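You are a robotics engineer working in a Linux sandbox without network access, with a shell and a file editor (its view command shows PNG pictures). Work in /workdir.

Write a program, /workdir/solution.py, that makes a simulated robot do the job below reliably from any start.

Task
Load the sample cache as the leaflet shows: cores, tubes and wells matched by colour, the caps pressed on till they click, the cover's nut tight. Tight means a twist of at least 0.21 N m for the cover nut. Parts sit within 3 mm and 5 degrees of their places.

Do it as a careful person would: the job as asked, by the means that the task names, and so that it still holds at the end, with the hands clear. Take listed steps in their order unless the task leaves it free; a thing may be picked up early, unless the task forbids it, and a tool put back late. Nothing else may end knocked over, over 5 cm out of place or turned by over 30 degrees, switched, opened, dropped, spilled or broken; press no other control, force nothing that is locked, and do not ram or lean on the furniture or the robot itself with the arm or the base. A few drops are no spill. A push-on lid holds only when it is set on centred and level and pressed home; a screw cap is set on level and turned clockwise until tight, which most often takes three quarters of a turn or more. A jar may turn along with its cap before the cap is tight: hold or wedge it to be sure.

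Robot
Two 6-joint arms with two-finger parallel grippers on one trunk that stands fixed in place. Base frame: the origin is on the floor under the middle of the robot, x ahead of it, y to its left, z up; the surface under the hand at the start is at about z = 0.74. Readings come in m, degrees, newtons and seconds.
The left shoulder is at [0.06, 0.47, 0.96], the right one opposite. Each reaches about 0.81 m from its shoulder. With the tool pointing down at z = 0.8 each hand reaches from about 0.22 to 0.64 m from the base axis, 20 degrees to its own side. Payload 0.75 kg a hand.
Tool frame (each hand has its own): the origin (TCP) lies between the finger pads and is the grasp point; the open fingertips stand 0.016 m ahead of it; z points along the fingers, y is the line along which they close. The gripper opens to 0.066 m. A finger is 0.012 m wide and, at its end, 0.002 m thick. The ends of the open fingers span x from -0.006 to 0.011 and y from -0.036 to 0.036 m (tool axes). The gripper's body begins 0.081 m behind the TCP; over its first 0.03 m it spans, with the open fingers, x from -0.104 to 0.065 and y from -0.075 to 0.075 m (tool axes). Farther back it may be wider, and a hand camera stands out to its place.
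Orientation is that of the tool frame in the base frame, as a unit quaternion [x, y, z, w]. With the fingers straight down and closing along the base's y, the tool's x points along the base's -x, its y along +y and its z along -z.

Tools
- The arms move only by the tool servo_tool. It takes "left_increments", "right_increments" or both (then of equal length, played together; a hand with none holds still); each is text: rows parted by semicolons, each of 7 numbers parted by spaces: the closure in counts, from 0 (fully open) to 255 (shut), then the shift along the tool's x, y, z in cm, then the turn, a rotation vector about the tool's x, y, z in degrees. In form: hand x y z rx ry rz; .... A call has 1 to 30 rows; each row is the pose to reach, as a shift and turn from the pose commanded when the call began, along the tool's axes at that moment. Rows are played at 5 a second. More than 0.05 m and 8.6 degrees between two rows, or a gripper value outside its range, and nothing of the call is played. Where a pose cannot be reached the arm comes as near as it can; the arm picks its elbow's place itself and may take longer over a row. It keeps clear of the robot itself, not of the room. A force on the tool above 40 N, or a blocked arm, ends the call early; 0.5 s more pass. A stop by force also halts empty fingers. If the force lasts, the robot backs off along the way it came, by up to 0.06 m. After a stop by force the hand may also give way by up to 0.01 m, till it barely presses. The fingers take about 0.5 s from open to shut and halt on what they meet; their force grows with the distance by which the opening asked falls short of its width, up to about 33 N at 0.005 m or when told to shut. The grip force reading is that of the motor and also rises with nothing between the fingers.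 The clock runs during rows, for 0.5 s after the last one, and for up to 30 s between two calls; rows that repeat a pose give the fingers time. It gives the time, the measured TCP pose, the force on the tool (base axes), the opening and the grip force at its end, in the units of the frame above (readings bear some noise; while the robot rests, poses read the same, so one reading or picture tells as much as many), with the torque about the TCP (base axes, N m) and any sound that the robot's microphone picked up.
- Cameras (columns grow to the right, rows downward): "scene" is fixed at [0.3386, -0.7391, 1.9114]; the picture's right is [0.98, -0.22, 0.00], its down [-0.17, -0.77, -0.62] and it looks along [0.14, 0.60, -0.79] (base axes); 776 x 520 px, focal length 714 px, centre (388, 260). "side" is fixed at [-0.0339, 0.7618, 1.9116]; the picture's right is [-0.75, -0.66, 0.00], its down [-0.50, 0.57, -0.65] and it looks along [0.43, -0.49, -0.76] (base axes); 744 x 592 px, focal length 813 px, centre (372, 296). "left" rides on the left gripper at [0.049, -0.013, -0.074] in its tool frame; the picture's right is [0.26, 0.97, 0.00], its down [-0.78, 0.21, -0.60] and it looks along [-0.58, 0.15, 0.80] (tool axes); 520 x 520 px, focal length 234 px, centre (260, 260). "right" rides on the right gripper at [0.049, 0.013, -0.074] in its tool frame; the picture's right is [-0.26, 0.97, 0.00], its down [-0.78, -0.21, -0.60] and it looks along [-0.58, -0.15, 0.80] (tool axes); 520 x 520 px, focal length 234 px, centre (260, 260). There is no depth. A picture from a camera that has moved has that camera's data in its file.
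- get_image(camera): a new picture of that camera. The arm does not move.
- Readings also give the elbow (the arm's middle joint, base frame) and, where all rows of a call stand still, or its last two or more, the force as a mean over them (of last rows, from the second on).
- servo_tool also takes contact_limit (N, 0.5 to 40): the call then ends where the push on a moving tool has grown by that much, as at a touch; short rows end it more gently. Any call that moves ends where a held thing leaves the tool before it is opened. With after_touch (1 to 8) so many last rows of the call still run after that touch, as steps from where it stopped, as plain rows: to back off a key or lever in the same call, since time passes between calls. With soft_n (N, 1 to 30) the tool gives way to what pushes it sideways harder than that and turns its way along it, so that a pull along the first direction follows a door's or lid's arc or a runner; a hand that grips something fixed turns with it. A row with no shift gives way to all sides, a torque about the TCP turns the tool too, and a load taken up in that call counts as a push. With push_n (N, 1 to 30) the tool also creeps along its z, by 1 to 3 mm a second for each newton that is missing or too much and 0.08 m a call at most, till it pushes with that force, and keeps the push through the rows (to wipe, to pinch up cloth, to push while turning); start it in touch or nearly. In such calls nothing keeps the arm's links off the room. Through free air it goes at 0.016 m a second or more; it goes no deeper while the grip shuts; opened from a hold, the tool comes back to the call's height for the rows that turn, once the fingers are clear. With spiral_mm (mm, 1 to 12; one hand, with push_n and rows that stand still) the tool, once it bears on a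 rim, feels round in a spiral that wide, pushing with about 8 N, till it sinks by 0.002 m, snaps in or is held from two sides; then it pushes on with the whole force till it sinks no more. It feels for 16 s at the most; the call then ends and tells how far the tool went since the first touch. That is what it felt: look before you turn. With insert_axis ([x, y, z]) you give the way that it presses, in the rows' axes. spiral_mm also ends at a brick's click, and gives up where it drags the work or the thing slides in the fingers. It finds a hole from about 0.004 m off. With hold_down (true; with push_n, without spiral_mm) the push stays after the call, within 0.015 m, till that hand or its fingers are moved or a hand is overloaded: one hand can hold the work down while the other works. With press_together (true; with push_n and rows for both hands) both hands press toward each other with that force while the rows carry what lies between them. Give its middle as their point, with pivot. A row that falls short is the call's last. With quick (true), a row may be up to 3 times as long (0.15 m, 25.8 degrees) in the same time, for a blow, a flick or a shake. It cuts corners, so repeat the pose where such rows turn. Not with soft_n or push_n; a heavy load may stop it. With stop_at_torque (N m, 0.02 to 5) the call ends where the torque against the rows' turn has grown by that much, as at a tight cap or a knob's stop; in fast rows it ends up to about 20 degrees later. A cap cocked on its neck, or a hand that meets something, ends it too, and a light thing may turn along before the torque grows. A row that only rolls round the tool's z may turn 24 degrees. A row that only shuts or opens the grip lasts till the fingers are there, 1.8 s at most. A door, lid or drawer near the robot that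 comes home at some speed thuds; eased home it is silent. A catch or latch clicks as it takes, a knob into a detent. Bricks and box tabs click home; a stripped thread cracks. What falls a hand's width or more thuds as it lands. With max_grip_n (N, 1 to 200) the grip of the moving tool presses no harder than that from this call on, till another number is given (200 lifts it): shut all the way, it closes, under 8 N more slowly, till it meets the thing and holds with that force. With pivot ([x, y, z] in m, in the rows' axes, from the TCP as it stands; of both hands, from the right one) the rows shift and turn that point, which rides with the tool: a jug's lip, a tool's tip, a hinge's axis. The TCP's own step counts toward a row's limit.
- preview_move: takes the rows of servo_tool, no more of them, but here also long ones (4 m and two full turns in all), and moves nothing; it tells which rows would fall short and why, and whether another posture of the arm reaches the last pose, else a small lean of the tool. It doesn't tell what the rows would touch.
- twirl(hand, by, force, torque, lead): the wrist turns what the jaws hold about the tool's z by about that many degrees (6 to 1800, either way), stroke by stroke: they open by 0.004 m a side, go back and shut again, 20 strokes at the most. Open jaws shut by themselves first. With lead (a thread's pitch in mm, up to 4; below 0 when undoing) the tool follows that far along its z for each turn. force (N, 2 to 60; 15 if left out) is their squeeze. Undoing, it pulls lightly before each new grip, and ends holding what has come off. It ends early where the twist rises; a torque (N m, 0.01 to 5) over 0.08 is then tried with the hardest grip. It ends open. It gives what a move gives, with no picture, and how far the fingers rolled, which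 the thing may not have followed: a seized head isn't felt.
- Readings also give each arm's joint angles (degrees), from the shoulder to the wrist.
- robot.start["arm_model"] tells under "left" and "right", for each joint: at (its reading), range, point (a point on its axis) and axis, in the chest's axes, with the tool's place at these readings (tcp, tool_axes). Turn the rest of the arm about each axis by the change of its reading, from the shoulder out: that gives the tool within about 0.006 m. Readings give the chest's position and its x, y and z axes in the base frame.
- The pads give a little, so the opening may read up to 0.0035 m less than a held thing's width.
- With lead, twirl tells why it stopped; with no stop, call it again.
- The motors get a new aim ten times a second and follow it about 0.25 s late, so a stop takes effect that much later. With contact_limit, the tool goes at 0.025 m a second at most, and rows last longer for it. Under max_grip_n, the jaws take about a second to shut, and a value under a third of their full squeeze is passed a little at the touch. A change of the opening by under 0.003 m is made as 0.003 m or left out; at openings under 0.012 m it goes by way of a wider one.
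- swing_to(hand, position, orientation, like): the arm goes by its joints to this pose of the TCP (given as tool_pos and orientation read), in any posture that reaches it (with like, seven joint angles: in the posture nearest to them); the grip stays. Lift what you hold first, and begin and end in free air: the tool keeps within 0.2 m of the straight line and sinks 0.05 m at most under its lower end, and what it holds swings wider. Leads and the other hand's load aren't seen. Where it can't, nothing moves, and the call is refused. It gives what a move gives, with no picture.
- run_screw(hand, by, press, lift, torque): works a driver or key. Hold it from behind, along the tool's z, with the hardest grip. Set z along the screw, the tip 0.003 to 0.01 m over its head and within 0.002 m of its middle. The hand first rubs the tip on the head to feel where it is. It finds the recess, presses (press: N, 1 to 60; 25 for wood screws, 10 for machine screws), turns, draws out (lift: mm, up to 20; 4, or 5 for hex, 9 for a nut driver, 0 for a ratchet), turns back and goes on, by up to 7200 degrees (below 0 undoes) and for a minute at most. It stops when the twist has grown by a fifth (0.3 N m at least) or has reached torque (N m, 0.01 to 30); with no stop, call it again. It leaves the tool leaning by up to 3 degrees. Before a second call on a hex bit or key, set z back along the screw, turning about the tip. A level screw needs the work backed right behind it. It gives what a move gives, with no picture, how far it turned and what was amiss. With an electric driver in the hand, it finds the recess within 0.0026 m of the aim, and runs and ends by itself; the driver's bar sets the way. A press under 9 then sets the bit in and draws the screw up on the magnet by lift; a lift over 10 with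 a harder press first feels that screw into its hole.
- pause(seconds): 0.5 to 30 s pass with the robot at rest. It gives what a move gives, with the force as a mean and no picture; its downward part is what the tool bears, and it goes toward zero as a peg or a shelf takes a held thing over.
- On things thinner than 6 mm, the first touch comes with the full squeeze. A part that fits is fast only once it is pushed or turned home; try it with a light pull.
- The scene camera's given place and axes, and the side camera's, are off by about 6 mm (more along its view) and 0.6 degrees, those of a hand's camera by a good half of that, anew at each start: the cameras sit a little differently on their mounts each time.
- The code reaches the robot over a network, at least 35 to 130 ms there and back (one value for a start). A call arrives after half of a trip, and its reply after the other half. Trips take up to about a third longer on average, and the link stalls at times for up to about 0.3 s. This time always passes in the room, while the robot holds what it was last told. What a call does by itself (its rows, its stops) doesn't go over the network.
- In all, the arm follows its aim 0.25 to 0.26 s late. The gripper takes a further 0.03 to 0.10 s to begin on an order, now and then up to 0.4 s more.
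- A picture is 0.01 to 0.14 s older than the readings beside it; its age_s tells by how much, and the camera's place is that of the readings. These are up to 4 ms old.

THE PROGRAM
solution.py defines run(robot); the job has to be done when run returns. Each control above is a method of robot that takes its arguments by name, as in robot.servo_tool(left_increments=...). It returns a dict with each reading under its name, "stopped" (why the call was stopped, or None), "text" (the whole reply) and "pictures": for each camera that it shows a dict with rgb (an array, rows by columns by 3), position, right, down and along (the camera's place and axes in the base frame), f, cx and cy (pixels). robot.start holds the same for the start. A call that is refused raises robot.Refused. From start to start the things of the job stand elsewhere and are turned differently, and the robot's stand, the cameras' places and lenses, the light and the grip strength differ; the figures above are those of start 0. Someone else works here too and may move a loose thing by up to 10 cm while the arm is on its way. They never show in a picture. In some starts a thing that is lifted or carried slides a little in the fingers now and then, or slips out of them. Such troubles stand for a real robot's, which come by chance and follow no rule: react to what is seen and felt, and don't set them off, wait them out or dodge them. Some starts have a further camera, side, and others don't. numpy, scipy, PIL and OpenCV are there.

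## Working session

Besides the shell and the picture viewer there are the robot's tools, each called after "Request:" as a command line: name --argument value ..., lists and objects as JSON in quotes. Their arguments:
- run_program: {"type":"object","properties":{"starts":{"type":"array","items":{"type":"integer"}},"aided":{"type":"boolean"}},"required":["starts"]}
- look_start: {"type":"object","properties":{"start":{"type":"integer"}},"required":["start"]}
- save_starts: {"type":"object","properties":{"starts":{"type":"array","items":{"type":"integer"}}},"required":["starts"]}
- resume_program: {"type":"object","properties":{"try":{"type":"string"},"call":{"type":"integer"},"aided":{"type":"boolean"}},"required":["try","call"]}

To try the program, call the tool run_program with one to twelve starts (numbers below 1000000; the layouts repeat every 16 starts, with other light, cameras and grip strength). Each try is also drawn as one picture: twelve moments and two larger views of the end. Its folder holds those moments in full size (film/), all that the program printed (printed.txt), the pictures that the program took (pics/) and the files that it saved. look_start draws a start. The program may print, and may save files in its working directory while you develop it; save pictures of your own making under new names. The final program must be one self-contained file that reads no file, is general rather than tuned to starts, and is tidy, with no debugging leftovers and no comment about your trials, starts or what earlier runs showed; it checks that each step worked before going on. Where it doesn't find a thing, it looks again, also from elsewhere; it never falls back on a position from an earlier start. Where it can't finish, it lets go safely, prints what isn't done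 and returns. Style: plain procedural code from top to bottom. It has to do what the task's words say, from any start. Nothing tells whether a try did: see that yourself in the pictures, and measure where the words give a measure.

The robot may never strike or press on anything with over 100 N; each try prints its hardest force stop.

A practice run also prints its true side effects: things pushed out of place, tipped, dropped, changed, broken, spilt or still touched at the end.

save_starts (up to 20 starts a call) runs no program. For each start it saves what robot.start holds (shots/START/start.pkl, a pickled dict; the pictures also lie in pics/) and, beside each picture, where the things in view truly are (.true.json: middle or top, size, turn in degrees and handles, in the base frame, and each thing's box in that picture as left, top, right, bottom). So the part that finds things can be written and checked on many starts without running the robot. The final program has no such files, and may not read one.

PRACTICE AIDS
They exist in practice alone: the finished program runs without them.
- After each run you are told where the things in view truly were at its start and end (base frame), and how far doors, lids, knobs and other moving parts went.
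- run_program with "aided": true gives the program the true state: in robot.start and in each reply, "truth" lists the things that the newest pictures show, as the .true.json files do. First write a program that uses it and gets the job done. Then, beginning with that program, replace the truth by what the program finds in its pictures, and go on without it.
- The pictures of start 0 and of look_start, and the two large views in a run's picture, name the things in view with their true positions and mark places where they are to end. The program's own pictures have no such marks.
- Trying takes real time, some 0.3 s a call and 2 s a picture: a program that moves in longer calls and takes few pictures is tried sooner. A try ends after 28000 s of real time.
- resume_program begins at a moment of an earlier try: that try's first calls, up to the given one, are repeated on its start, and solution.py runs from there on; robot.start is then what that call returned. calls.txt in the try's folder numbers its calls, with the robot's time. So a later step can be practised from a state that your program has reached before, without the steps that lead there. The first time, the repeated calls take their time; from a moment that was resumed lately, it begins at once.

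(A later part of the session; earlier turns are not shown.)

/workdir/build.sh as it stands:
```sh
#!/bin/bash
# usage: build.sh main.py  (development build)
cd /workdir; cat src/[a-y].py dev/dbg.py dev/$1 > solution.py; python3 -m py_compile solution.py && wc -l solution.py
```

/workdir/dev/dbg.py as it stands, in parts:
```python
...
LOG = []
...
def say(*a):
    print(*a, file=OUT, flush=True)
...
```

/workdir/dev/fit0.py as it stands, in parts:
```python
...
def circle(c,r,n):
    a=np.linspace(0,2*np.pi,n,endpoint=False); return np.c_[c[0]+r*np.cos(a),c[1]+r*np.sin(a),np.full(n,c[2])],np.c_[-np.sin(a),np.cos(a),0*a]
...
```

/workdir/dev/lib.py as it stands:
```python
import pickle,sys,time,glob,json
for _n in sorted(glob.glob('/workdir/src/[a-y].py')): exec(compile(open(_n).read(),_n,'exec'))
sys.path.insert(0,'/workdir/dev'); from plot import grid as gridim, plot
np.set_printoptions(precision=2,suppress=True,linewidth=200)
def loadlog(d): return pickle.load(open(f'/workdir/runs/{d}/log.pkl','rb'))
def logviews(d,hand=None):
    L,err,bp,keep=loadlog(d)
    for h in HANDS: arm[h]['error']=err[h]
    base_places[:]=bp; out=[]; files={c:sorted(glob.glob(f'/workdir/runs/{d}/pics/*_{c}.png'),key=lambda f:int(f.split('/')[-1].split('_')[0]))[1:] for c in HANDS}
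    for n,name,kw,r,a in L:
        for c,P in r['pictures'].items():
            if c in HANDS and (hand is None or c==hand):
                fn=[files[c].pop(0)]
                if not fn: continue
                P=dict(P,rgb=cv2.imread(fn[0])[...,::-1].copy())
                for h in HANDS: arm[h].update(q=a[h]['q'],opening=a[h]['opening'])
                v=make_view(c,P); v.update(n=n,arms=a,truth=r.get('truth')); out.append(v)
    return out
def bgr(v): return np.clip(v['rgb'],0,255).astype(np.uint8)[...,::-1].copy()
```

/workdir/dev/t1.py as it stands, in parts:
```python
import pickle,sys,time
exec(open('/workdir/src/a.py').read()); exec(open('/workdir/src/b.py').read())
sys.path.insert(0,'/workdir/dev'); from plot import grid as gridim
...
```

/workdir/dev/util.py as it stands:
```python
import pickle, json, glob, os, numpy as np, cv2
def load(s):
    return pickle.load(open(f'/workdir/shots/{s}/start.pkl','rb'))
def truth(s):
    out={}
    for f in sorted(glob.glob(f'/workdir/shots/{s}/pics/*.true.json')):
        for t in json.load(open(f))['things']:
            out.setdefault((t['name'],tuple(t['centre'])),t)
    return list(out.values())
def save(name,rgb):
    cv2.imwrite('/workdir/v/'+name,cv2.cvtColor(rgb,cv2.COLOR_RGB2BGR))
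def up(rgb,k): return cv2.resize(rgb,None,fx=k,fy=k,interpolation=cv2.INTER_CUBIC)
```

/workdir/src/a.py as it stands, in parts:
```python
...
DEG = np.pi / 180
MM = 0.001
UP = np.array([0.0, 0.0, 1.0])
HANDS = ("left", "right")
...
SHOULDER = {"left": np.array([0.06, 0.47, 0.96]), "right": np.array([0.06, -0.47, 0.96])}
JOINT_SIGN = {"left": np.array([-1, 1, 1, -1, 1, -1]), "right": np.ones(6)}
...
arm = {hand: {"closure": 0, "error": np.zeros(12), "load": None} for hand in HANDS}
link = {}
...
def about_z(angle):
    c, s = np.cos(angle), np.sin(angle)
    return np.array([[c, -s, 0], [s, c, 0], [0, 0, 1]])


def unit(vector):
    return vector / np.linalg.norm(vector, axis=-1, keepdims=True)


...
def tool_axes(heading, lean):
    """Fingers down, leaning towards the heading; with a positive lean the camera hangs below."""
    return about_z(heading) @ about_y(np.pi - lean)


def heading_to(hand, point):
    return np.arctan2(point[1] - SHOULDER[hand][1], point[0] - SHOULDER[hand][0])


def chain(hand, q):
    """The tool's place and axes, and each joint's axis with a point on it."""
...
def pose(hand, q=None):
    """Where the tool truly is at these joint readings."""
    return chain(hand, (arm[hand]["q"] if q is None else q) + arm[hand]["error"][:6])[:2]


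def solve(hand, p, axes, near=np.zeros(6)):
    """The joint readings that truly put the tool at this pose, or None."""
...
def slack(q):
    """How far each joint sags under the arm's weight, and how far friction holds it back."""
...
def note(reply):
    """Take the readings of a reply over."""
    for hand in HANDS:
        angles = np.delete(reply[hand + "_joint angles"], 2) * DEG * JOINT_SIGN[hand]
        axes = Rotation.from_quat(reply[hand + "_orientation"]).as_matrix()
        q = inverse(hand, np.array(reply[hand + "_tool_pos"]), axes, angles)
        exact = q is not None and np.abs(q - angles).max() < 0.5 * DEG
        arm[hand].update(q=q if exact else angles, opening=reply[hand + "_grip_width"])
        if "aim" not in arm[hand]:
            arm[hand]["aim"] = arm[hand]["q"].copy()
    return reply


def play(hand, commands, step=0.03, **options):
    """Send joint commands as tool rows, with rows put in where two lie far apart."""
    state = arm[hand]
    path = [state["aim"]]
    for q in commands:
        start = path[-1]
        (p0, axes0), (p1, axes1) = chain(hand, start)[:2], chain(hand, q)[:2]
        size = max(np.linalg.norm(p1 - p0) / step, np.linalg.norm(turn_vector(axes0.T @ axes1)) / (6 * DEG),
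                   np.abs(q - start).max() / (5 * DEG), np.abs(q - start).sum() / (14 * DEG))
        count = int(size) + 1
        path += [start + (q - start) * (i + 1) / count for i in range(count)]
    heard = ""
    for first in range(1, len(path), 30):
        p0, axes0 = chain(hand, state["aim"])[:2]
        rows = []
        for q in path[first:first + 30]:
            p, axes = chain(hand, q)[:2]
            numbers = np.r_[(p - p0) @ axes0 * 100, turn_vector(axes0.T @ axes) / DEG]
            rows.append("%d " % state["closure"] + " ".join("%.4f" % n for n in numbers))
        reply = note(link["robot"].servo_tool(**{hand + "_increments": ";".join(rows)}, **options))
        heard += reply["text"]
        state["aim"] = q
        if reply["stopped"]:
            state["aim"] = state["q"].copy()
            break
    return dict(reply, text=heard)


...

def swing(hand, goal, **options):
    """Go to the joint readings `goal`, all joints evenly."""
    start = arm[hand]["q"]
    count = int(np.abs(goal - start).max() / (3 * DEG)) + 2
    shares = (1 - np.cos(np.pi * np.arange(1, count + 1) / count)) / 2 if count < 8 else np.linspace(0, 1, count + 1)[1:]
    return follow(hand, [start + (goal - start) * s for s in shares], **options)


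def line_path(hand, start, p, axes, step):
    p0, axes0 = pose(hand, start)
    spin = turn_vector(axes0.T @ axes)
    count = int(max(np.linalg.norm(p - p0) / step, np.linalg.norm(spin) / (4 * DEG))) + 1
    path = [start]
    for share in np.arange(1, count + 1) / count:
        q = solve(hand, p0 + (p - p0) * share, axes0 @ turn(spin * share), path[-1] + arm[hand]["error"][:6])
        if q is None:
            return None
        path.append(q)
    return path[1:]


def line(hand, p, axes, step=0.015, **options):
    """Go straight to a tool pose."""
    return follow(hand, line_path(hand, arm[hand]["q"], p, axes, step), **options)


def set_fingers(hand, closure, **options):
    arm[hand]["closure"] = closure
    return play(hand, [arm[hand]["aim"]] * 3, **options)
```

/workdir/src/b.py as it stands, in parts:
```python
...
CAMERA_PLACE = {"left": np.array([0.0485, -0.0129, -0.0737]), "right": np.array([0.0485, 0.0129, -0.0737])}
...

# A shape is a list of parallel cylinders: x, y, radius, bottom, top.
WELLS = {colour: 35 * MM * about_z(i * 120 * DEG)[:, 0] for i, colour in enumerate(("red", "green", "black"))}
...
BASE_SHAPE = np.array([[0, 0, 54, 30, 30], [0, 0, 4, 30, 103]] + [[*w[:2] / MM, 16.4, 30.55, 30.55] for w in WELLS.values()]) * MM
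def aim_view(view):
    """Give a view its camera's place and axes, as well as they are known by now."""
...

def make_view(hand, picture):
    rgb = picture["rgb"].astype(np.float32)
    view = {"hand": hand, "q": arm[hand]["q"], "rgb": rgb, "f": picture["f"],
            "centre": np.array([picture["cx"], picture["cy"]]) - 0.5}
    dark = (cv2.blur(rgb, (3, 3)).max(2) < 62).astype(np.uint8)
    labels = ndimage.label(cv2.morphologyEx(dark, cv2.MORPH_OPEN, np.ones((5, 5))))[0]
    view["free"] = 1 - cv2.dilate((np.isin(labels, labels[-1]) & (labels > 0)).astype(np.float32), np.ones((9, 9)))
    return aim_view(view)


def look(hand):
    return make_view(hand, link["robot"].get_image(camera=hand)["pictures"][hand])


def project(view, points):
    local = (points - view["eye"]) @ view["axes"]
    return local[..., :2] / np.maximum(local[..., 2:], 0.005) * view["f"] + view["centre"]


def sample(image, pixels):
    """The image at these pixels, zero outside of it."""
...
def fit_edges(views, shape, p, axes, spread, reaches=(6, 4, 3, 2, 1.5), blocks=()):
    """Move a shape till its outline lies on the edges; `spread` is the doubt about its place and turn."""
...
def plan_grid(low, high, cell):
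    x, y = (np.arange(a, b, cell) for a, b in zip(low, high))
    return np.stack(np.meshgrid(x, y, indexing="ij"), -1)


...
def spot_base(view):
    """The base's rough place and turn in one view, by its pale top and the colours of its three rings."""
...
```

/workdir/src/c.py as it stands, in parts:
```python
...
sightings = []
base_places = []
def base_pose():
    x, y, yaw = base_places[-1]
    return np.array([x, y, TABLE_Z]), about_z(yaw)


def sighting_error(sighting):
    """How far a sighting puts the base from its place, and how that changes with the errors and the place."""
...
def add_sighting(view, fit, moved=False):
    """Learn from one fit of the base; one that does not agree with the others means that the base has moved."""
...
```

View /workdir/v/a.png

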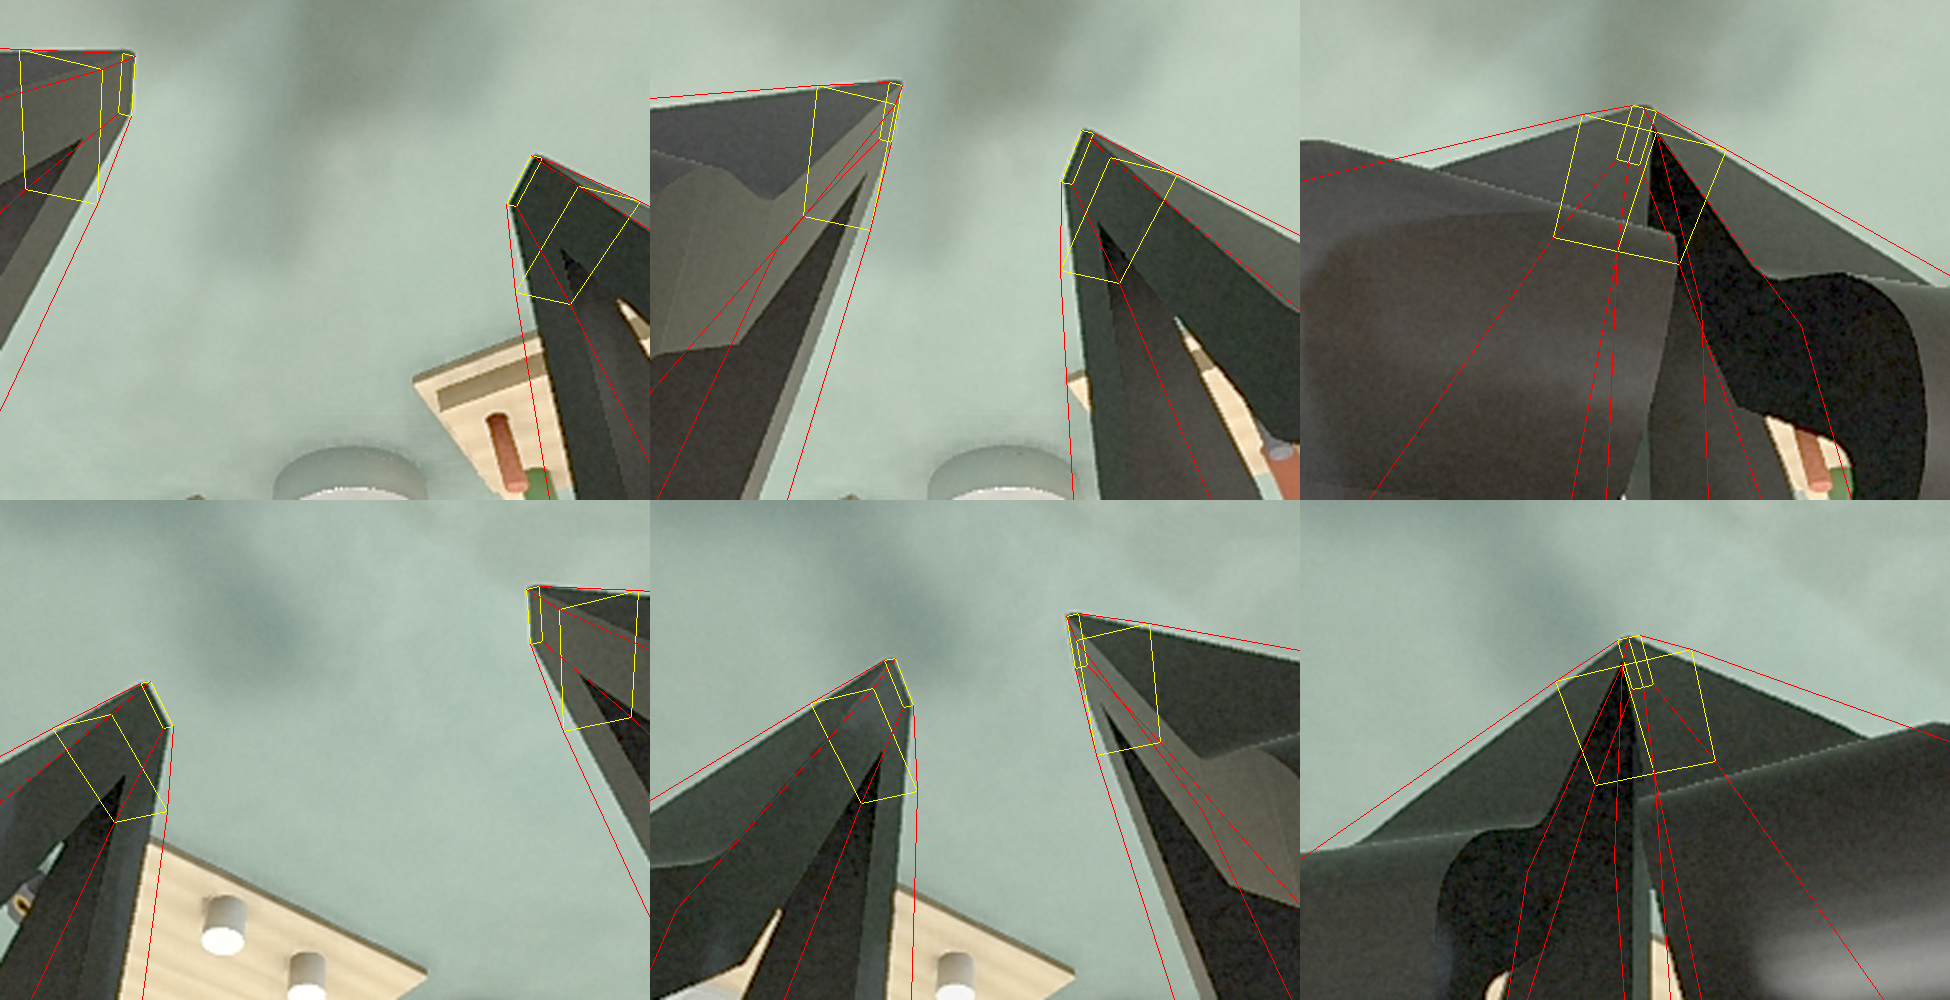

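```bash
cd /workdir; python3 - <<'E'
s=open('src/a.py').read()
a=s.index('def swing('); b=s.index('def line_path')
s=s[:a]+'''def swing(hand, goal, rest=True):
    """Go to the joint readings `goal`, all joints evenly; this also makes the commanded pose known anew."""
    sag, friction = slack(goal)
    change = goal - arm[hand]["q"]
    q = goal - sag + friction * np.sign(change) * (np.abs(change) > 0.1 * DEG)
    p, axes = chain(hand, q)[:2]
    reply = note(link["robot"].swing_to(hand=hand, position=p.tolist(), orientation=Rotation.from_matrix(axes).as_quat().tolist(),
                                        like=np.insert(q * JOINT_SIGN[hand] / DEG, 2, 0).tolist()))
    arm[hand]["aim"] = arm[hand]["q"] - sag if reply["stopped"] else q
    if rest:
        note(link["robot"].pause(seconds=0.5))
    return not reply["stopped"]


'''+s[b:]
s=s.replace('''arm[hand]["aim"] = arm[hand]["q"].copy()''','''arm[hand]["aim"] = arm[hand]["q"] - slack(arm[hand]["q"])[0]''')
s=s.replace('''state["aim"] = state["q"].copy()''','''state["aim"] = state["q"] - slack(state["q"])[0]''')
open('src/a.py','w').write(s)
s=open('src/b.py').read()
a=s.index('def make_view('); b=s.index('def look(')
s=s[:a]+'''def finger_corners(opening, side):
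    """The corners of one finger's cross-sections, in the tool's frame."""
    return np.array([[(x, side * (opening / 2 / MM + y), z) for x, y in ((x0, y0), (x1, y0), (x1, y1), (x0, y1))]
                     for z, x0, x1, y0, y1 in FINGER_SECTIONS]) * MM


def make_view(hand, picture):
    view = aim_view({"hand": hand, "q": arm[hand]["q"], "rgb": picture["rgb"].astype(np.float32), "f": picture["f"],
                     "centre": np.array([picture["cx"], picture["cy"]]) - 0.5})
    p, axes = pose(hand)
    covered = np.zeros(picture["rgb"].shape[:2], np.uint8)
    for side in (-1, 1):
        pixels = project(view, p + finger_corners(arm[hand]["opening"], side) @ axes.T).astype(np.int32)
        for i in range(len(pixels) - 1):
            cv2.fillConvexPoly(covered, cv2.convexHull(pixels[i:i + 2].reshape(-1, 2)), 1)
    covered[int(0.87 * len(covered)):] = 1
    margin = 5 if sum(s["hand"] == hand for s in sightings) > 5 else 25
    view["free"] = 1 - cv2.dilate(covered, np.ones((margin, margin))).astype(np.float32)
    return view


'''+s[b:]
s=s.replace('''# A shape is''','''# Cross-sections of a finger in mm: z, its span in x, and its span outwards from the opening.
FINGER_SECTIONS = ((17, -2.5, 7.5, 0, 2), (-34, -21.5, 19, 3.2, 25), (-46, -27, 28, 4, 29), (-72, -20, 20, 5, 29))

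# A shape is''')
open('src/b.py','w').write(s)
E
python3 - <<'E'
exec(open('dev/lib.py').read())
from util import truth
T={s:truth(s) for s in range(16)}
pts=np.array([t['centre'] for s in T for t in T[s] if not any(k in t['name'] for k in('shirt','board','holder','shorts','leaflet','base'))])
print(pts.min(0),pts.max(0))
def vant(hand,eye,heading,lean):
    R=tool_axes(heading*DEG,lean*DEG); return solve(hand,np.array(eye)-R@CAMERA_PLACE[hand],R)
S={'left':[((.36,.42,1.0),-10,28),((.36,.27,1.0),0,28),((.37,.12,1.0),0,30),((.38,0,.98),0,35),((.50,.42,.98),-30,12),((.49,.24,.98),-15,18)],
   'right':[((.36,-.36,1.0),15,25),((.35,-.22,1.0),0,25),((.36,-.08,1.0),0,28),((.38,.02,.98),10,35),((.49,-.36,.98),35,12),((.47,-.19,.98),20,18)]}
g=plan_grid((.2,-.55),(.8,.65),.003); X=np.dstack([g,np.full(g.shape[:2],.76)]); C=np.zeros(g.shape[:2]); sightings[:]=[{'hand':h} for h in HANDS]*9
for h in S:
    for e,hd,l in S[h]:
        q=vant(h,e,hd,l); print(h,e,None if q is None else (q/DEG,pose(h,q)[0]))
        if q is None: continue
        arm[h].update(q=q,opening=.066); v=make_view(h,dict(rgb=np.zeros((520,520,3)),f=233.8,cx=260,cy=260))
        C+=sample(v['free'],project(v,X))*(np.linalg.norm(X-v['eye'],axis=2)<.40)
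im=cv2.applyColorMap(np.clip(C*36,0,255).astype(np.uint8),cv2.COLORMAP_JET); im=cv2.resize(im,None,fx=2,fy=2,interpolation=0)
for p in pts: cv2.circle(im,(int((p[1]+.55)/.0015),int((p[0]-.2)/.0015)),2,(0,0,0),-1)
gridim([im],1)
E
```

```text
[ 0.43 -0.35  0.74] [0.67 0.82 0.78]
left (0.36, 0.42, 1.0) (array([ -6.87,  -7.89, 123.8 ,  -2.49,  36.15,   4.78]), array([0.44, 0.42, 0.96]))
left (0.36, 0.27, 1.0) (array([-33.42,   1.28, 113.2 ,  21.96,  43.74, -46.47]), array([0.44, 0.28, 0.96]))
left (0.37, 0.12, 1.0) (array([-49.41,  19.64,  87.56,  27.45,  55.46, -61.71]), array([0.45, 0.13, 0.96]))
left (0.38, 0, 0.98) (array([-57.85,  40.98,  55.89,  32.01,  66.36, -66.57]), array([0.46, 0.01, 0.95]))
left (0.5, 0.42, 0.98) (array([-6.07, 25.19, 82.73, -5.52, 61.2 , 26.13]), array([0.56, 0.4 , 0.92]))
left (0.49, 0.24, 0.98) (array([-26.49,  29.86,  74.65,   4.17,  57.89, -13.16]), array([0.56, 0.23, 0.92]))
right (0.36, -0.36, 1.0) (array([ 17.91,  -4.14, 119.52,  -1.93,  39.66,   4.12]), array([ 0.44, -0.35,  0.95]))
right (0.35, -0.22, 1.0) (array([ 40.2 ,   6.02, 106.95, -21.06,  49.39,  51.52]), array([ 0.43, -0.23,  0.95]))
right (0.36, -0.08, 1.0) (array([ 53.06,  24.89,  79.11, -25.45,  60.83,  62.64]), array([ 0.44, -0.09,  0.96]))
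right (0.38, 0.02, 0.98) (array([ 58.41,  44.9 ,  48.71, -28.4 ,  64.43,  55.84]), array([0.46, 0.02, 0.95]))
right (0.49, -0.36, 0.98) (array([ 13.79,  25.34,  82.48,   4.93,  61.06, -23.18]), array([ 0.55, -0.33,  0.92]))
right (0.47, -0.19, 0.98) (array([32.7 , 31.62, 71.65, -4.53, 59.22, 14.42]), array([ 0.54, -0.18,  0.92]))
```

View /workdir/v/a.png

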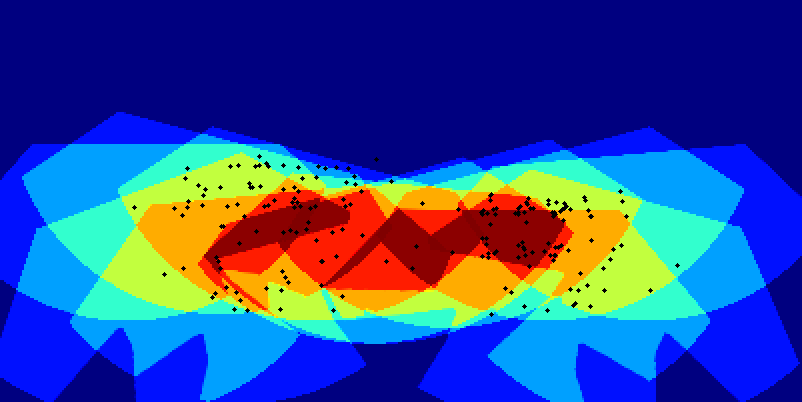

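```bash
cd /workdir; cat > dev/m2.py <<'E'
def gaze(hand,point,dh,lean,s):
    R=tool_axes(heading_to(hand,point)+dh*DEG,lean*DEG); return solve(hand,point-s*R[:,2],R)
def vant(hand,eye,heading,lean):
    side=1 if hand=='left' else -1
    R=tool_axes(side*heading*DEG,lean*DEG); return solve(hand,np.array(eye)*[1,side,1]-R@CAMERA_PLACE[hand],R)
def sight(hand,moved=False):
    v=look(hand); s,p,R=spot_base(v)
    f=fit_edges([v],BASE_SHAPE,p,R,[.02,.02,.02,.1,.1,.1],(9,6,4,3,2,1.5,1.5))
    if f['support']>.7 and f['count']>120: add_sighting(v,f,moved)
    say(hand,'sight',round(s,2),f['p']*1000,f['count'],round(f['support'],2),len(base_places))
def park(hand):
    p=np.array([.27,.36 if hand=='left' else -.36,1.0]); swing(hand,solve(hand,p,tool_axes(heading_to(hand,p),0)),False)
def show(tag,h,r):
    s=arm[h]; say(tag,pose(h)[0]*1000,s['q']/DEG,(s['aim']-s['q']+slack(s['q'])[0])/DEG,np.r_[r[h+'_wrist_force'],r[h+'_moment']])
SURVEY=[((.26,.20,1.05),-10,8),((.28,.02,1.05),0,14),((.38,0,.99),-5,35),((.37,.11,1.0),0,30),((.48,.22,.99),-18,18),((.36,.25,1.0),0,28),((.50,.39,.99),-30,14),((.36,.39,1.0),-12,27)]
K=np.array([80,260,280,170,170,170.])
def hold_axes(h,p):
    r=np.linalg.norm((p-SHOULDER[h])[:2]); return tool_axes(heading_to(h,p),np.interp(r,[.60,.73],[25,45])*DEG)
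def main():
    park('right'); park('left')
    for h in ('right','left'):
        for e,hd,l in SURVEY:
            q=vant(h,e,hd,l); swing(h,q); say('  err',(arm[h]['q']-q)/DEG,(np.array(LOG[-1][3][h+'_tool_pos'])-LOG[-2][3][h+'_tool_pos'])*1000); sight(h)
        if h=='right': park(h)
    h='left'
    for k in range(2):
        b=base_pose()[0]; p=b+.06*UP; R=hold_axes(h,p)
        swing(h,solve(h,p-.16*R[:,2],R)); sight(h)
    line(h,p-.09*R[:,2],R); sight(h); b=base_pose()[0]; p=b+.06*UP; R=hold_axes(h,p)
    line(h,p-.008*R[:,2],R,.01); r=set_fingers(h,255); show('grip',h,r); say(r['left_grip_width'])
    way=[p,np.array([.40,p[1],p[2]]),np.array([.34,-.005,p[2]])]; extra=0
    for a,b in zip(way,way[1:]):
        n=int(np.linalg.norm(b-a)/.03)+1; u=unit(b-a)
        for i in range(1,n+1):
            pd=a+(b-a)*i/n; R=hold_axes(h,pd); qd=solve(h,pd-.008*R[:,2],R); _,_,ax,pt=chain(h,qd); J=np.cross(ax,pd-pt)
            s,fr=slack(qd); r=play(h,[qd-s+fr*np.sign(qd-arm[h]['q'])+J@(u*16)/K+[extra,0,0,0,0,0]]*2,step=.008)
            extra+=.6*(qd-arm[h]['q'])[0]; say('   off',(pose(h)[0]-pose(h,qd)[0])*1000,round(extra/DEG,2)); show('drag',h,r)
            if r['stopped']: break
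    q=arm[h]['q']; r=play(h,[q-slack(q)[0]]*2,step=.008); show('relax',h,r); set_fingers(h,0); p,R=pose(h); line(h,p-.11*R[:,2],R); sight(h,True)
    for h in HANDS:
        side=1 if h=='left' else -1
        for dh,lean,s in ((0,12,.15),(55,20,.16),(120,12,.15),(0,45,.17),(-55,25,.17),(-125,12,.15),(0,0,.14)):
            q=gaze(h,base_pose()[0]+.03*UP,dh*side,lean,s)
            if q is not None: swing(h,q); sight(h)
        sc=np.r_[[DEG]*6,[MM]*3,[DEG]*3]; i=12*HANDS.index(h)
        say(h,arm[h]['error']/sc,np.sqrt(np.diag(link['doubt']))[i:i+12]/sc)
        if h=='left': park(h)
    say(base_places[-1]*1000,[round(float(np.sum(sighting_error(s)[0]**2)),1) for s in sightings])
    rng=np.random.default_rng(0); p=base_pose()[0]
    R=tool_axes(heading_to(h,p),12*DEG); c=np.r_[p[:2],.92]; swing(h,solve(h,c,R))
    for i in range(3):
        g=c+rng.normal(0,.003,3); q=solve(h,g,R); line(h,g+.03*UP,R); line(h,g,R,.01); E=[(pose(h)[0]-g)@about_z(heading_to(h,p))*1000]
        for k in range(3):
            s=arm[h]; e=q-s['q']; sg,fr=slack(q); lag=s['aim']+sg-s['q']
            new=np.where(np.abs(e)<.03*DEG,lag*.5,np.where(lag*e>0,np.sign(e)*np.maximum(np.abs(lag),.6*fr),np.sign(e)*fr*.8))
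            play(h,[q-sg+new]*2); E.append((pose(h)[0]-g)@about_z(heading_to(h,p))*1000)
        say('settle',*E)
E
./build.sh m2.py; python3 - <<'E'
exec(open('dev/lib.py').read()); exec(open('dev/m2.py').read())
for h in HANDS:
    for e,hd,l in SURVEY: print(h,vant(h,e,hd,l) is not None,end='; ')
    side=1 if h=='left' else -1
    for dh,lean,s in ((0,12,.15),(55,20,.16),(120,12,.15),(0,45,.17),(-55,25,.17),(-125,12,.15),(0,0,.14)):
        q=gaze(h,np.array([.34,-.005,.77]),dh*side,lean,s); print(None if q is None else q/DEG)
E
```

```text
550 solution.py
left True; left True; left True; left True; left True; left True; left True; left True; [-59.48  27.4   79.34  -0.    61.26  -0.  ]
[-71.33  30.11  75.58  19.91  67.44 -73.44]
None
[-59.48   5.3  132.3    0.    -2.6    0.  ]
[-43.98  27.92  79.87 -25.92  65.72  79.96]
None
[-59.48  44.24  50.18   0.    85.59   0.  ]
right True; right True; right True; right True; right True; right True; right True; right True; [58.95 25.76 82.06 -0.   60.19  0.  ]
[ 71.    28.45  78.38 -20.1   66.44  74.07]
[ 65.16  57.72  24.07 -10.01 105.15 124.18]
[ 58.95   4.03 134.1    0.    -3.13   0.  ]
[ 43.16  26.35  82.48  26.15  64.9  -80.73]
None
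[58.95 41.8  54.64 -0.   83.56  0.  ]
```

```bash
cd /workdir; python3 - <<'E'
s=open('dev/m2.py').read()
s=s.replace("def gaze(hand,point,dh,lean,s):\n    R=tool_axes(heading_to(hand,point)+dh*DEG,lean*DEG);","def gaze(hand,point,dh,lean,s,roll=0):\n    R=tool_axes(heading_to(hand,point)+dh*DEG,lean*DEG)@about_z(roll*DEG);")
s=s.replace("for dh,lean,s in ((0,12,.15),(55,20,.16),(120,12,.15),(0,45,.17),(-55,25,.17),(-125,12,.15),(0,0,.14)):","for dh,lean,roll,s in ((0,0,0,.14),(50,30,0,.16),(0,15,-90,.15),(0,30,-155,.15),(0,55,0,.18),(-50,30,0,.16),(0,15,140,.15)):")
s=s.replace("dh*side,lean,s)","dh*side,lean,s,roll*side)")
open('dev/m2.py','w').write(s)
E
./build.sh m2.py
```

```text
550 solution.py
```

Request:
run_program --starts '[0,2,5,8]'

```text
start 0: the program ran to its end; ended at 162 s after 136 calls; force stops 0; side effects: none; picture: runs/008_start0/film.png
truly, at the start (base frame, m): cache base middle [0.534, 0.162, 0.803], turned -10.0 degrees; black tube middle [0.598, 0.466, 0.759], turned -54.0 degrees; black basalt core middle [0.525, 0.335, 0.777], turned 90.0 degrees; red tube middle [0.635, 0.356, 0.775], turned 93.0 degrees; red sandstone core middle [0.525, 0.28, 0.777], turned 90.0 degrees; green tube middle [0.591, 0.28, 0.783], turned 90.0 degrees; green olivine core middle [0.525, 0.39, 0.777], turned 90.0 degrees; brass spacer middle [0.602, 0.069, 0.77], turned 2.0 degrees; cache cover middle [0.616, -0.122, 0.756], turned 1.0 degrees; seal cap middle [0.473, 0.037, 0.76], turned -137.0 degrees; seal cap middle [0.51, -0.032, 0.76], turned -177.0 degrees; seal cap middle [0.466, -0.075, 0.76], turned 107.0 degrees; cover nut middle [0.445, -0.151, 0.748], turned -85.0 degrees; core holder middle [0.558, 0.335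, 0.752], turned -90.0 degrees; cap board middle [0.558, -0.055, 0.753], turned -90.0 degrees; blue t-shirt middle [0.54, 0.562, 0.767], its own corners (two of the hem, then the upper outer ends) [[0.643, 0.514, 0.742], [0.543, 0.624, 0.741], [0.543, 0.603, 0.76], [0.576, 0.482, 0.741]], the middle of its top edge [0.472, 0.583, 0.745], 21% lying open
truly, at the end (base frame, m): cache base middle [0.345, 0.0, 0.803], turned -29.0 degrees; black tube middle [0.598, 0.466, 0.759], turned -54.0 degrees; black basalt core middle [0.525, 0.335, 0.777], turned 90.0 degrees; red tube middle [0.635, 0.356, 0.775], turned 93.0 degrees; red sandstone core middle [0.525, 0.28, 0.777], turned 90.0 degrees; green tube middle [0.591, 0.28, 0.783], turned 90.0 degrees; green olivine core middle [0.525, 0.39, 0.777], turned 90.0 degrees; brass spacer middle [0.602, 0.069, 0.77], turned 2.0 degrees; cache cover middle [0.616, -0.122, 0.756], turned 1.0 degrees; seal cap middle [0.473, 0.037, 0.76], turned -137.0 degrees; seal cap middle [0.51, -0.032, 0.76], turned -177.0 degrees; seal cap middle [0.466, -0.075, 0.76], turned 107.0 degrees; cover nut middle [0.445, -0.151, 0.748], turned -85.0 degrees; cap board middle [0.558, -0.055, 0.753], turned -90.0 degrees; core holder middle [0.558, 0.335, 0.752], turned -90.0 degrees; blue t-shirt middle [0.526, -0.327, 0.768], its own corners (two of the hem, then the upper outer ends) [[0.548, -0.245, 0.742], [0.625, -0.41, 0.749], [0.502, -0.384, 0.741], [0.509, -0.3, 0.741]], the middle of its top edge [0.506, -0.392, 0.743], 20% lying open

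start 2: the program ran to its end; ended at 111 s after 97 calls; force stops 0; side effects: none; picture: runs/008_start2/film.png
truly, at the start (base frame, m): cache base middle [0.538, 0.102, 0.803], turned 98.0 degrees; black tube middle [0.636, 0.318, 0.775], turned 102.0 degrees; black basalt core middle [0.518, 0.278, 0.777], turned 92.0 degrees; red tube middle [0.584, 0.281, 0.783], turned 92.0 degrees; red sandstone core middle [0.52, 0.223, 0.777], turned 92.0 degrees; green tube middle [0.659, 0.236, 0.75], turned -91.0 degrees; green olivine core middle [0.516, 0.333, 0.777], turned 92.0 degrees; brass spacer middle [0.585, -0.046, 0.778], turned 105.0 degrees; cache cover middle [0.632, -0.15, 0.756], turned -143.0 degrees; seal cap middle [0.451, -0.045, 0.752], turned 87.0 degrees; seal cap middle [0.482, -0.109, 0.76], turned -31.0 degrees; seal cap middle [0.449, -0.147, 0.752], turned 122.0 degrees; cover nut middle [0.524, -0.184, 0.756], turned 66.0 degrees; cap board middle [0.573, -0.108, 0.753], turned -87.0 degrees; core holder middle [0.551, 0.28, 0.752], turned -88.0 degrees; blue t-shirt middle [0.526, -0.377, 0.768], its own corners (two of the hem, then the upper outer ends) [[0.548, -0.295, 0.742], [0.625, -0.46, 0.749], [0.503, -0.434, 0.741], [0.509, -0.35, 0.741]], the middle of its top edge [0.506, -0.442, 0.743], 20% lying open
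truly, at the end (base frame, m): cache base middle [0.504, 0.091, 0.803], turned 74.0 degrees; black tube middle [0.636, 0.318, 0.775], turned 102.0 degrees; black basalt core middle [0.518, 0.278, 0.777], turned 92.0 degrees; red tube middle [0.584, 0.281, 0.783], turned 92.0 degrees; red sandstone core middle [0.52, 0.223, 0.777], turned 92.0 degrees; green tube middle [0.659, 0.236, 0.75], turned -91.0 degrees; green olivine core middle [0.516, 0.333, 0.777], turned 92.0 degrees; brass spacer middle [0.585, -0.046, 0.778], turned 105.0 degrees; cache cover middle [0.632, -0.15, 0.756], turned -143.0 degrees; seal cap middle [0.451, -0.045, 0.752], turned 87.0 degrees; seal cap middle [0.482, -0.109, 0.76], turned -31.0 degrees; seal cap middle [0.449, -0.147, 0.752], turned 122.0 degrees; cover nut middle [0.524, -0.184, 0.756], turned 66.0 degrees; cap board middle [0.573, -0.108, 0.753], turned -87.0 degrees; core holder middle [0.551, 0.28, 0.752], turned -88.0 degrees; blue t-shirt middle [0.526, -0.377, 0.768], its own corners (two of the hem, then the upper outer ends) [[0.548, -0.295, 0.742], [0.625, -0.46, 0.749], [0.503, -0.434, 0.741], [0.509, -0.35, 0.741]], the middle of its top edge [0.506, -0.442, 0.743], 20% lying open

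    main()
    ~~~~^^
  File "solution.py", line 543, in main
    R=tool_axes(heading_to(h,p),12*DEG); c=np.r_[p[:2],.92]; swing(h,solve(h,c,R))
                                                             ~~~~~^^^^^^^^^^^^^^^^
  File "solution.py", line 167, in swing
    sag, friction = slack(goal)
                    ~~~~~^^^^^^
  File "solution.py", line 104, in slack
    p, _, axes, points = chain("left", q)
                         ~~~~~^^^^^^^^^^^
  File "solution.py", line 59, in chain
    waist = about_z(q[0])
                    ~^^^
TypeError: 'NoneType' object is not subscriptable

start 5: the program ran to its end; ended at 133 s after 116 calls; force stops 0; side effects: none; picture: runs/008_start5/film.png
truly, at the start (base frame, m): cache base middle [0.582, 0.048, 0.803], turned 107.0 degrees; black tube middle [0.59, 0.366, 0.76], turned 26.0 degrees; black basalt core middle [0.518, 0.236, 0.777], turned 92.0 degrees; red tube middle [0.584, 0.238, 0.783], turned 92.0 degrees; red sandstone core middle [0.52, 0.181, 0.777], turned 92.0 degrees; green tube middle [0.586, 0.183, 0.783], turned 92.0 degrees; green olivine core middle [0.517, 0.291, 0.777], turned 92.0 degrees; brass spacer middle [0.45, -0.073, 0.77], turned -173.0 degrees; cache cover middle [0.64, -0.227, 0.756], turned 76.0 degrees; seal cap middle [0.503, -0.112, 0.76], turned -71.0 degrees; seal cap middle [0.449, -0.167, 0.752], turned 3.0 degrees; seal cap middle [0.507, -0.194, 0.76], turned 93.0 degrees; cover nut middle [0.468, -0.272, 0.75], turned 22.0 degrees; core holder middle [0.551, 0.237, 0.752], turned -88.0 degrees; cap board middle [0.57, -0.161, 0.753], turned -87.0 degrees
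truly, at the end (base frame, m): cache base middle [0.396, 0.056, 0.803], turned 89.0 degrees; black tube middle [0.59, 0.366, 0.76], turned 26.0 degrees; black basalt core middle [0.518, 0.236, 0.777], turned 92.0 degrees; red tube middle [0.584, 0.238, 0.783], turned 92.0 degrees; red sandstone core middle [0.52, 0.181, 0.777], turned 92.0 degrees; green tube middle [0.586, 0.183, 0.783], turned 92.0 degrees; green olivine core middle [0.517, 0.291, 0.777], turned 92.0 degrees; brass spacer middle [0.45, -0.073, 0.77], turned -173.0 degrees; cache cover middle [0.64, -0.227, 0.756], turned 76.0 degrees; seal cap middle [0.503, -0.112, 0.76], turned -71.0 degrees; seal cap middle [0.449, -0.167, 0.752], turned 3.0 degrees; seal cap middle [0.507, -0.194, 0.76], turned 93.0 degrees; cover nut middle [0.468, -0.272, 0.75], turned 22.0 degrees; core holder middle [0.551, 0.237, 0.752], turned -88.0 degrees; cap board middle [0.57, -0.161, 0.753], turned -87.0 degrees; blue t-shirt middle [0.54, 0.462, 0.768], its own corners (two of the hem, then the upper outer ends) [[0.642, 0.413, 0.742], [0.543, 0.524, 0.741], [0.543, 0.503, 0.76], [0.576, 0.382, 0.741]], the middle of its top edge [0.472, 0.483, 0.745], 21% lying open
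Traceback (most recent call last):
  File "solution.py", line 488, in run
    main()
    ~~~~^^
  File "solution.py", line 545, in main
    g=c+rng.normal(0,.003,3); q=solve(h,g,R); line(h,g+.03*UP,R); line(h,g,R,.01); E=[(pose(h)[0]-g)@about_z(heading_to(h,p))*1000]
                                              ~~~~^^^^^^^^^^^^^^
  File "solution.py", line 194, in line
    return follow(hand, line_path(hand, arm[hand]["q"], p, axes, step), **options)
  File "solution.py", line 157, in follow
    for q in path:
             ^^^^
TypeError: 'NoneType' object is not iterable

start 8: the program ran to its end; ended at 160 s after 136 calls; force stops 0; side effects: none; picture: runs/008_start8/film.png
truly, at the start (base frame, m): cache base middle [0.604, 0.066, 0.803], turned -89.0 degrees; black tube middle [0.584, 0.283, 0.783], turned 91.0 degrees; black basalt core middle [0.519, 0.227, 0.777], turned 91.0 degrees; red tube middle [0.632, 0.208, 0.775], turned 4.0 degrees; red sandstone core middle [0.519, 0.172, 0.777], turned 91.0 degrees; green tube middle [0.585, 0.173, 0.783], turned 91.0 degrees; green olivine core middle [0.518, 0.282, 0.777], turned 91.0 degrees; brass spacer middle [0.488, -0.008, 0.747], turned -168.0 degrees; cache cover middle [0.639, -0.195, 0.756], turned 168.0 degrees; seal cap middle [0.513, -0.084, 0.76], turned -55.0 degrees; seal cap middle [0.508, -0.147, 0.76], turned 89.0 degrees; seal cap middle [0.434, -0.161, 0.752], turned -100.0 degrees; cover nut middle [0.539, -0.215, 0.756], turned -57.0 degrees; cap board middle [0.558, -0.155, 0.753], turned -90.0 degrees; core holder middle [0.552, 0.227, 0.752], turned -89.0 degrees; blue t-shirt middle [0.526, -0.427, 0.768], its own corners (two of the hem, then the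 upper outer ends) [[0.548, -0.345, 0.742], [0.625, -0.51, 0.749], [0.502, -0.484, 0.741], [0.509, -0.4, 0.741]], the middle of its top edge [0.506, -0.492, 0.743], 20% lying open
truly, at the end (base frame, m): cache base middle [0.344, -0.008, 0.803], turned -84.0 degrees; black tube middle [0.584, 0.283, 0.783], turned 91.0 degrees; black basalt core middle [0.519, 0.227, 0.777], turned 91.0 degrees; red tube middle [0.632, 0.208, 0.775], turned 4.0 degrees; red sandstone core middle [0.519, 0.172, 0.777], turned 91.0 degrees; green tube middle [0.585, 0.173, 0.783], turned 91.0 degrees; green olivine core middle [0.518, 0.282, 0.777], turned 91.0 degrees; brass spacer middle [0.473, -0.013, 0.747], turned -137.0 degrees; cache cover middle [0.639, -0.195, 0.756], turned 168.0 degrees; seal cap middle [0.513, -0.084, 0.76], turned -55.0 degrees; seal cap middle [0.508, -0.147, 0.76], turned 89.0 degrees; seal cap middle [0.434, -0.161, 0.752], turned -100.0 degrees; cover nut middle [0.539, -0.215, 0.756], turned -57.0 degrees; cap board middle [0.558, -0.155, 0.753], turned -90.0 degrees; core holder middle [0.552, 0.227, 0.752], turned -89.0 degrees; blue t-shirt middle [0.54, 0.46, 0.769], its own corners (two of the hem, then the upper outer ends) [[0.642, 0.412, 0.742], [0.543, 0.524, 0.741], [0.543, 0.503, 0.76], [0.576, 0.381, 0.741]], the middle of its top edge [0.472, 0.483, 0.745], 21% lying open
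```

```bash
cd /workdir; grep -v "^  err" runs/008_start2/out.txt | sed -n 15,48p | cut -c1-170; echo; grep -v "^  err" runs/008_start5/out.txt | sed -n 19,42p | cut -c1-170; echo; grep -A14 "^left \[" runs/008_start0/out.txt | grep -v sight| cut -c1-330; grep "^  err" runs/008_start0/out.txt | head -8
```

```text
left sight 2.36 [543.04  98.08 738.35] 93 0.96 1
left sight 2.61 [543.16 100.09 739.43] 133 0.99 1
left sight 2.82 [544.01  99.13 739.95] 252 0.96 1
left sight 2.99 [543.39  99.93 739.55] 252 0.96 1
left sight 3.17 [543.29  99.01 739.65] 294 0.94 1
grip [540.26 102.1  806.96] [-36.8   44.42  74.11  -1.09  37.19  -3.39] [-0.14  0.88 -0.33  0.26 -0.43 -0.12] [-5.    4.7   2.3   0.    0.23 -0.04]
0.0078
   off [-5.11 -6.85  1.23] 0.56
drag [506.94  95.11 808.48] [-39.45  40.81  80.52  -0.48  35.35  -3.57] [-3.44 -0.3   1.21 -0.73  0.77 -0.24] [17.2  -5.    0.3   0.05 -0.07  0.04]
  ! 63 servo_tool stopped in row 4 (left hand): the held thing left the tool; the commanded pose is now the measured one
   off [-28.76 -23.63 -11.15] 2.74
drag [454.69  78.41 796.1 ] [-43.97  38.51  87.13  -1.86  33.27  -3.53] [ 0.  0. -0.  0. -0.  0.] [-1.5   0.5  -0.3  -0.01 -0.03 -0.02]
   off [-15.8  -18.99   1.11] 4.42
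drag [370.03  62.47 808.36] [-52.17  29.88 101.72  -0.49  24.9   -4.56] [-0.08 -1.41  0.93 -0.77 -0.66  0.74] [ 3.6  -5.2  -3.5   0.1   0.12  0.03]
   off [-2.47 -7.37  2.29] 4.83
drag [371.48  53.21 809.54] [-52.57  30.81  99.75  -1.14  25.62  -3.91] [-0.25  0.44 -0.28 -0.47  0.15  0.42] [-2.7   4.4   1.1  -0.03 -0.06 -0.02]
   off [-1.93 -6.61  1.55] 5.15
drag [360.13  33.09 808.8 ] [-54.83  32.26  97.22  -1.28  26.57  -3.34] [-0.25  0.38 -0.46 -0.    0.44 -0.14] [-4.1   5.    1.   -0.1  -0.13 -0.03]
   off [-0.32 -5.69  3.02] 5.4
drag [349.85  13.12 810.27] [-57.02  33.67  94.17  -0.67  28.11  -4.62] [-0.06  0.52 -0.45 -0.63  0.29  0.8 ] [-3.4   6.4   1.3  -0.15 -0.05  0.03]
   off [ 1.9  -6.14  2.84] 5.46
drag [340.19  -8.23 810.09] [-58.94  35.68  90.36  -1.29  29.9   -3.84] [-0.12  0.24 -0.01 -0.36  0.07  0.35] [-3.7   5.5   0.4  -0.14 -0.01  0.04]
relax [339.83  -8.21 810.16] [-58.94  35.7   90.23  -1.52  30.2   -3.65] [-0.01 -0.02  0.13  0.23 -0.3  -0.18] [-1.3   2.5   0.1  -0.02  0.01  0.03]
left sight 3.21 [509.04  88.4  739.67] 226 0.95 2
left sight 3.01 [508.45  89.33 740.05] 270 0.94 2
left sight 2.76 [508.33  88.82 740.98] 278 0.91 2
left sight 2.24 [507.91  89.31 740.29] 283 0.97 2
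left sight 3.01 [508.66  87.24 739.6 ] 271 0.95 2
left sight 2.97 [509.07  88.67 739.79] 271 0.96 2
left sight 2.48 [508.75  89.28 740.3 ] 277 0.98 2
left [-0.63  0.24  0.03  1.   -2.26  3.66  1.01 -1.95 -3.66 -0.29 -0.15  0.09] [0.42 0.06 0.09 0.03 0.06 0.35 0.25 0.37 0.33 0.04 0.05 0.35]
right sight 1.76 [506.9   88.87 739.4 ] 283 0.95 2
right sight 3.1 [513.95  91.26 742.86] 268 0.88 2
right [-1.54 -0.31  0.33  3.42 -0.29  0.1  -1.28 -0.23 -2.18  0.09  0.47  0.  ] [0.04 0.32 0.41 0.11 0.18 0.36 0.55 0.58 1.18 0.11 0.13 0.35]

left sight 3.5 [577.29  44.37 740.16] 306 0.94 1
grip [572.66  47.38 806.86] [-39.89  52.33  62.15   2.17  28.64   2.22] [-0.1   1.1  -0.55 -0.24  0.05  0.28] [-6.2   5.    3.3  -0.05 -0.07  0.03]
0.0078
   off [-0.13  2.65  1.07] -0.05
drag [544.15  49.62 807.83] [-41.43  48.86  67.37   2.61  30.55   2.68] [-5.1  -0.21  0.91 -1.08  0.49 -0.19] [15.8  -1.5  -2.3  -0.06 -0.32  0.07]
   off [-4.66 -2.29  0.9 ] 0.27
drag [510.5   44.51 807.9 ] [-43.83  45.93  71.98   2.6   32.03   2.  ] [-4.53 -0.15  0.69 -1.1   0.89  0.15] [16.2  -4.   -3.5  -0.14 -0.33  0.04]
   off [-6.16 -3.79  0.91] 0.65
drag [479.88  42.82 808.12] [-45.84  43.42  75.74   1.93  34.04   2.53] [-4.1  -0.19  0.78 -0.47  0.85 -0.04] [14.9  -5.1  -1.9  -0.09 -0.31  0.01]
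   off [-4.06 -3.14  1.33] 1.01
drag [452.63  43.49 808.58] [-47.84  40.14  81.93   2.61  31.48   2.18] [-3.76 -0.23  0.9  -0.79  0.61 -0.03] [17.6  -7.3  -2.7   0.12 -0.03  0.07]
   off [-1.65 -0.69  1.12] 1.17
drag [425.63  46.03 808.37] [-49.68  36.9   88.3    2.57  28.25   2.11] [-3.74 -0.2   0.79 -1.07  0.76  0.38] [13.9  -4.4   0.9  -0.22 -0.22  0.03]
   off [-0.13  0.46  1.15] 1.13
drag [397.76  47.27 808.4 ] [-51.71  34.08  93.69   1.83  25.84   2.97] [-3.91 -0.26  0.97 -0.31  0.43 -0.48] [15.2  -6.6  -0.3   0.19 -0.1   0.  ]
   off [-4.6  -4.08  1.19] 1.6
drag [373.42  26.44 808.44] [-55.28  34.38  93.09   3.    26.16   1.68] [-4.45  0.86 -0.33 -1.24 -0.03  0.46] [ 5.1  10.9   1.4  -0.13 -0.15  0.02]
   off [-4.48 -1.9   1.03] 1.9
drag [353.67  12.31 808.28] [-57.69  34.53  92.79   2.08  26.42   3.02] [-4.27  1.   -0.71 -0.66 -0.03 -0.54] [ 4.4   8.    0.6   0.24 -0.06 -0.05]
   off [-1.61 -0.78  0.67] 2.11
drag [336.67  -2.87 807.92] [-60.2   35.21  91.56   3.01  27.03   1.68] [-4.13  0.82 -0.52 -1.26 -0.22  0.46] [ 5.2   4.9   0.5   0.16  0.04 -0.11]
relax [336.68  -2.86 807.72] [-60.23  35.23  91.57   3.17  27.     1.27] [ 0.03 -0.02 -0.01 -0.16  0.03  0.41] [ 0.7   0.1  -3.7  -0.16  0.12 -0.02]
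left sight 3.29 [340.    -8.28 739.75] 282 0.95 2
left sight 3.05 [391.18  52.59 739.64] 287 0.95 3

left [ 0.95  0.15 -0.14 -2.28  1.5   0.88  2.95 -1.22 -6.43 -0.24  0.14  0.02] [0.45 0.07 0.08 0.03 0.05 0.35 0.25 0.37 0.31 0.04 0.05 0.35]
right [ 1.82  0.4   0.04 -4.23 -0.54  0.89  0.35 -1.24 -1.03  0.32  0.09  0.03] [0.05 0.12 0.14 0.04 0.08 0.36 0.51 0.53 0.55 0.1  0.1  0.35]
[  341.77    -1.32 -3128.08] [4.8, 5.5, 5.7, 5.2, 24.4, 1.3, 3.2, 1.2, 0.6, 2.1, 3.2, 0.7, 2.4, 2.8, 3.6, 5.9, 7.0, 2.6, 4.7, 10.2, 2.1, 10.6, 4.6]
settle [-1.25 -0.76 -0.36] [ 0.44 -0.04 -1.87] [ 0.26 -0.13 -1.78] [-0.41 -0.01 -1.55]
settle [-0.05 -0.08  0.1 ] [-0.27 -0.21 -1.21] [ 0.49 -0.06 -0.61] [ 0.63 -0.1  -0.11]
settle [-0.23 -0.62 -0.95] [-0.32 -0.67 -1.06] [0.54 0.05 2.23] [-0.37  0.93 -0.68]
calls 136 real 216
  err [ 0.11 -0.02  0.05  0.11 -0.06  0.08] [0.5 0.3 0.2]
  err [ 0.08 -0.16  0.27  0.14 -0.15 -0.02] [0.2 0.1 0.2]
  err [-0.28 -0.11  0.13  0.13 -0.14  0.04] [0.4 0.5 0.1]
  err [-0.05  0.02  0.29 -0.23 -0.21  0.19] [-0.3 -0.2 -0.3]
  err [-0.15  0.07 -0.12 -0.06  0.15  0.26] [ 0.   0.9 -0.3]
  err [0.1  0.06 0.08 0.01 0.07 0.07] [-0.4 -0.4 -0.3]
  err [-0.15 -0.09  0.15  0.09 -0.   -0.16] [0.1 0.4 0.1]
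  err [ 0.06 -0.01  0.17  0.16 -0.04 -0.12] [-1.1  0.6  0.2]
```

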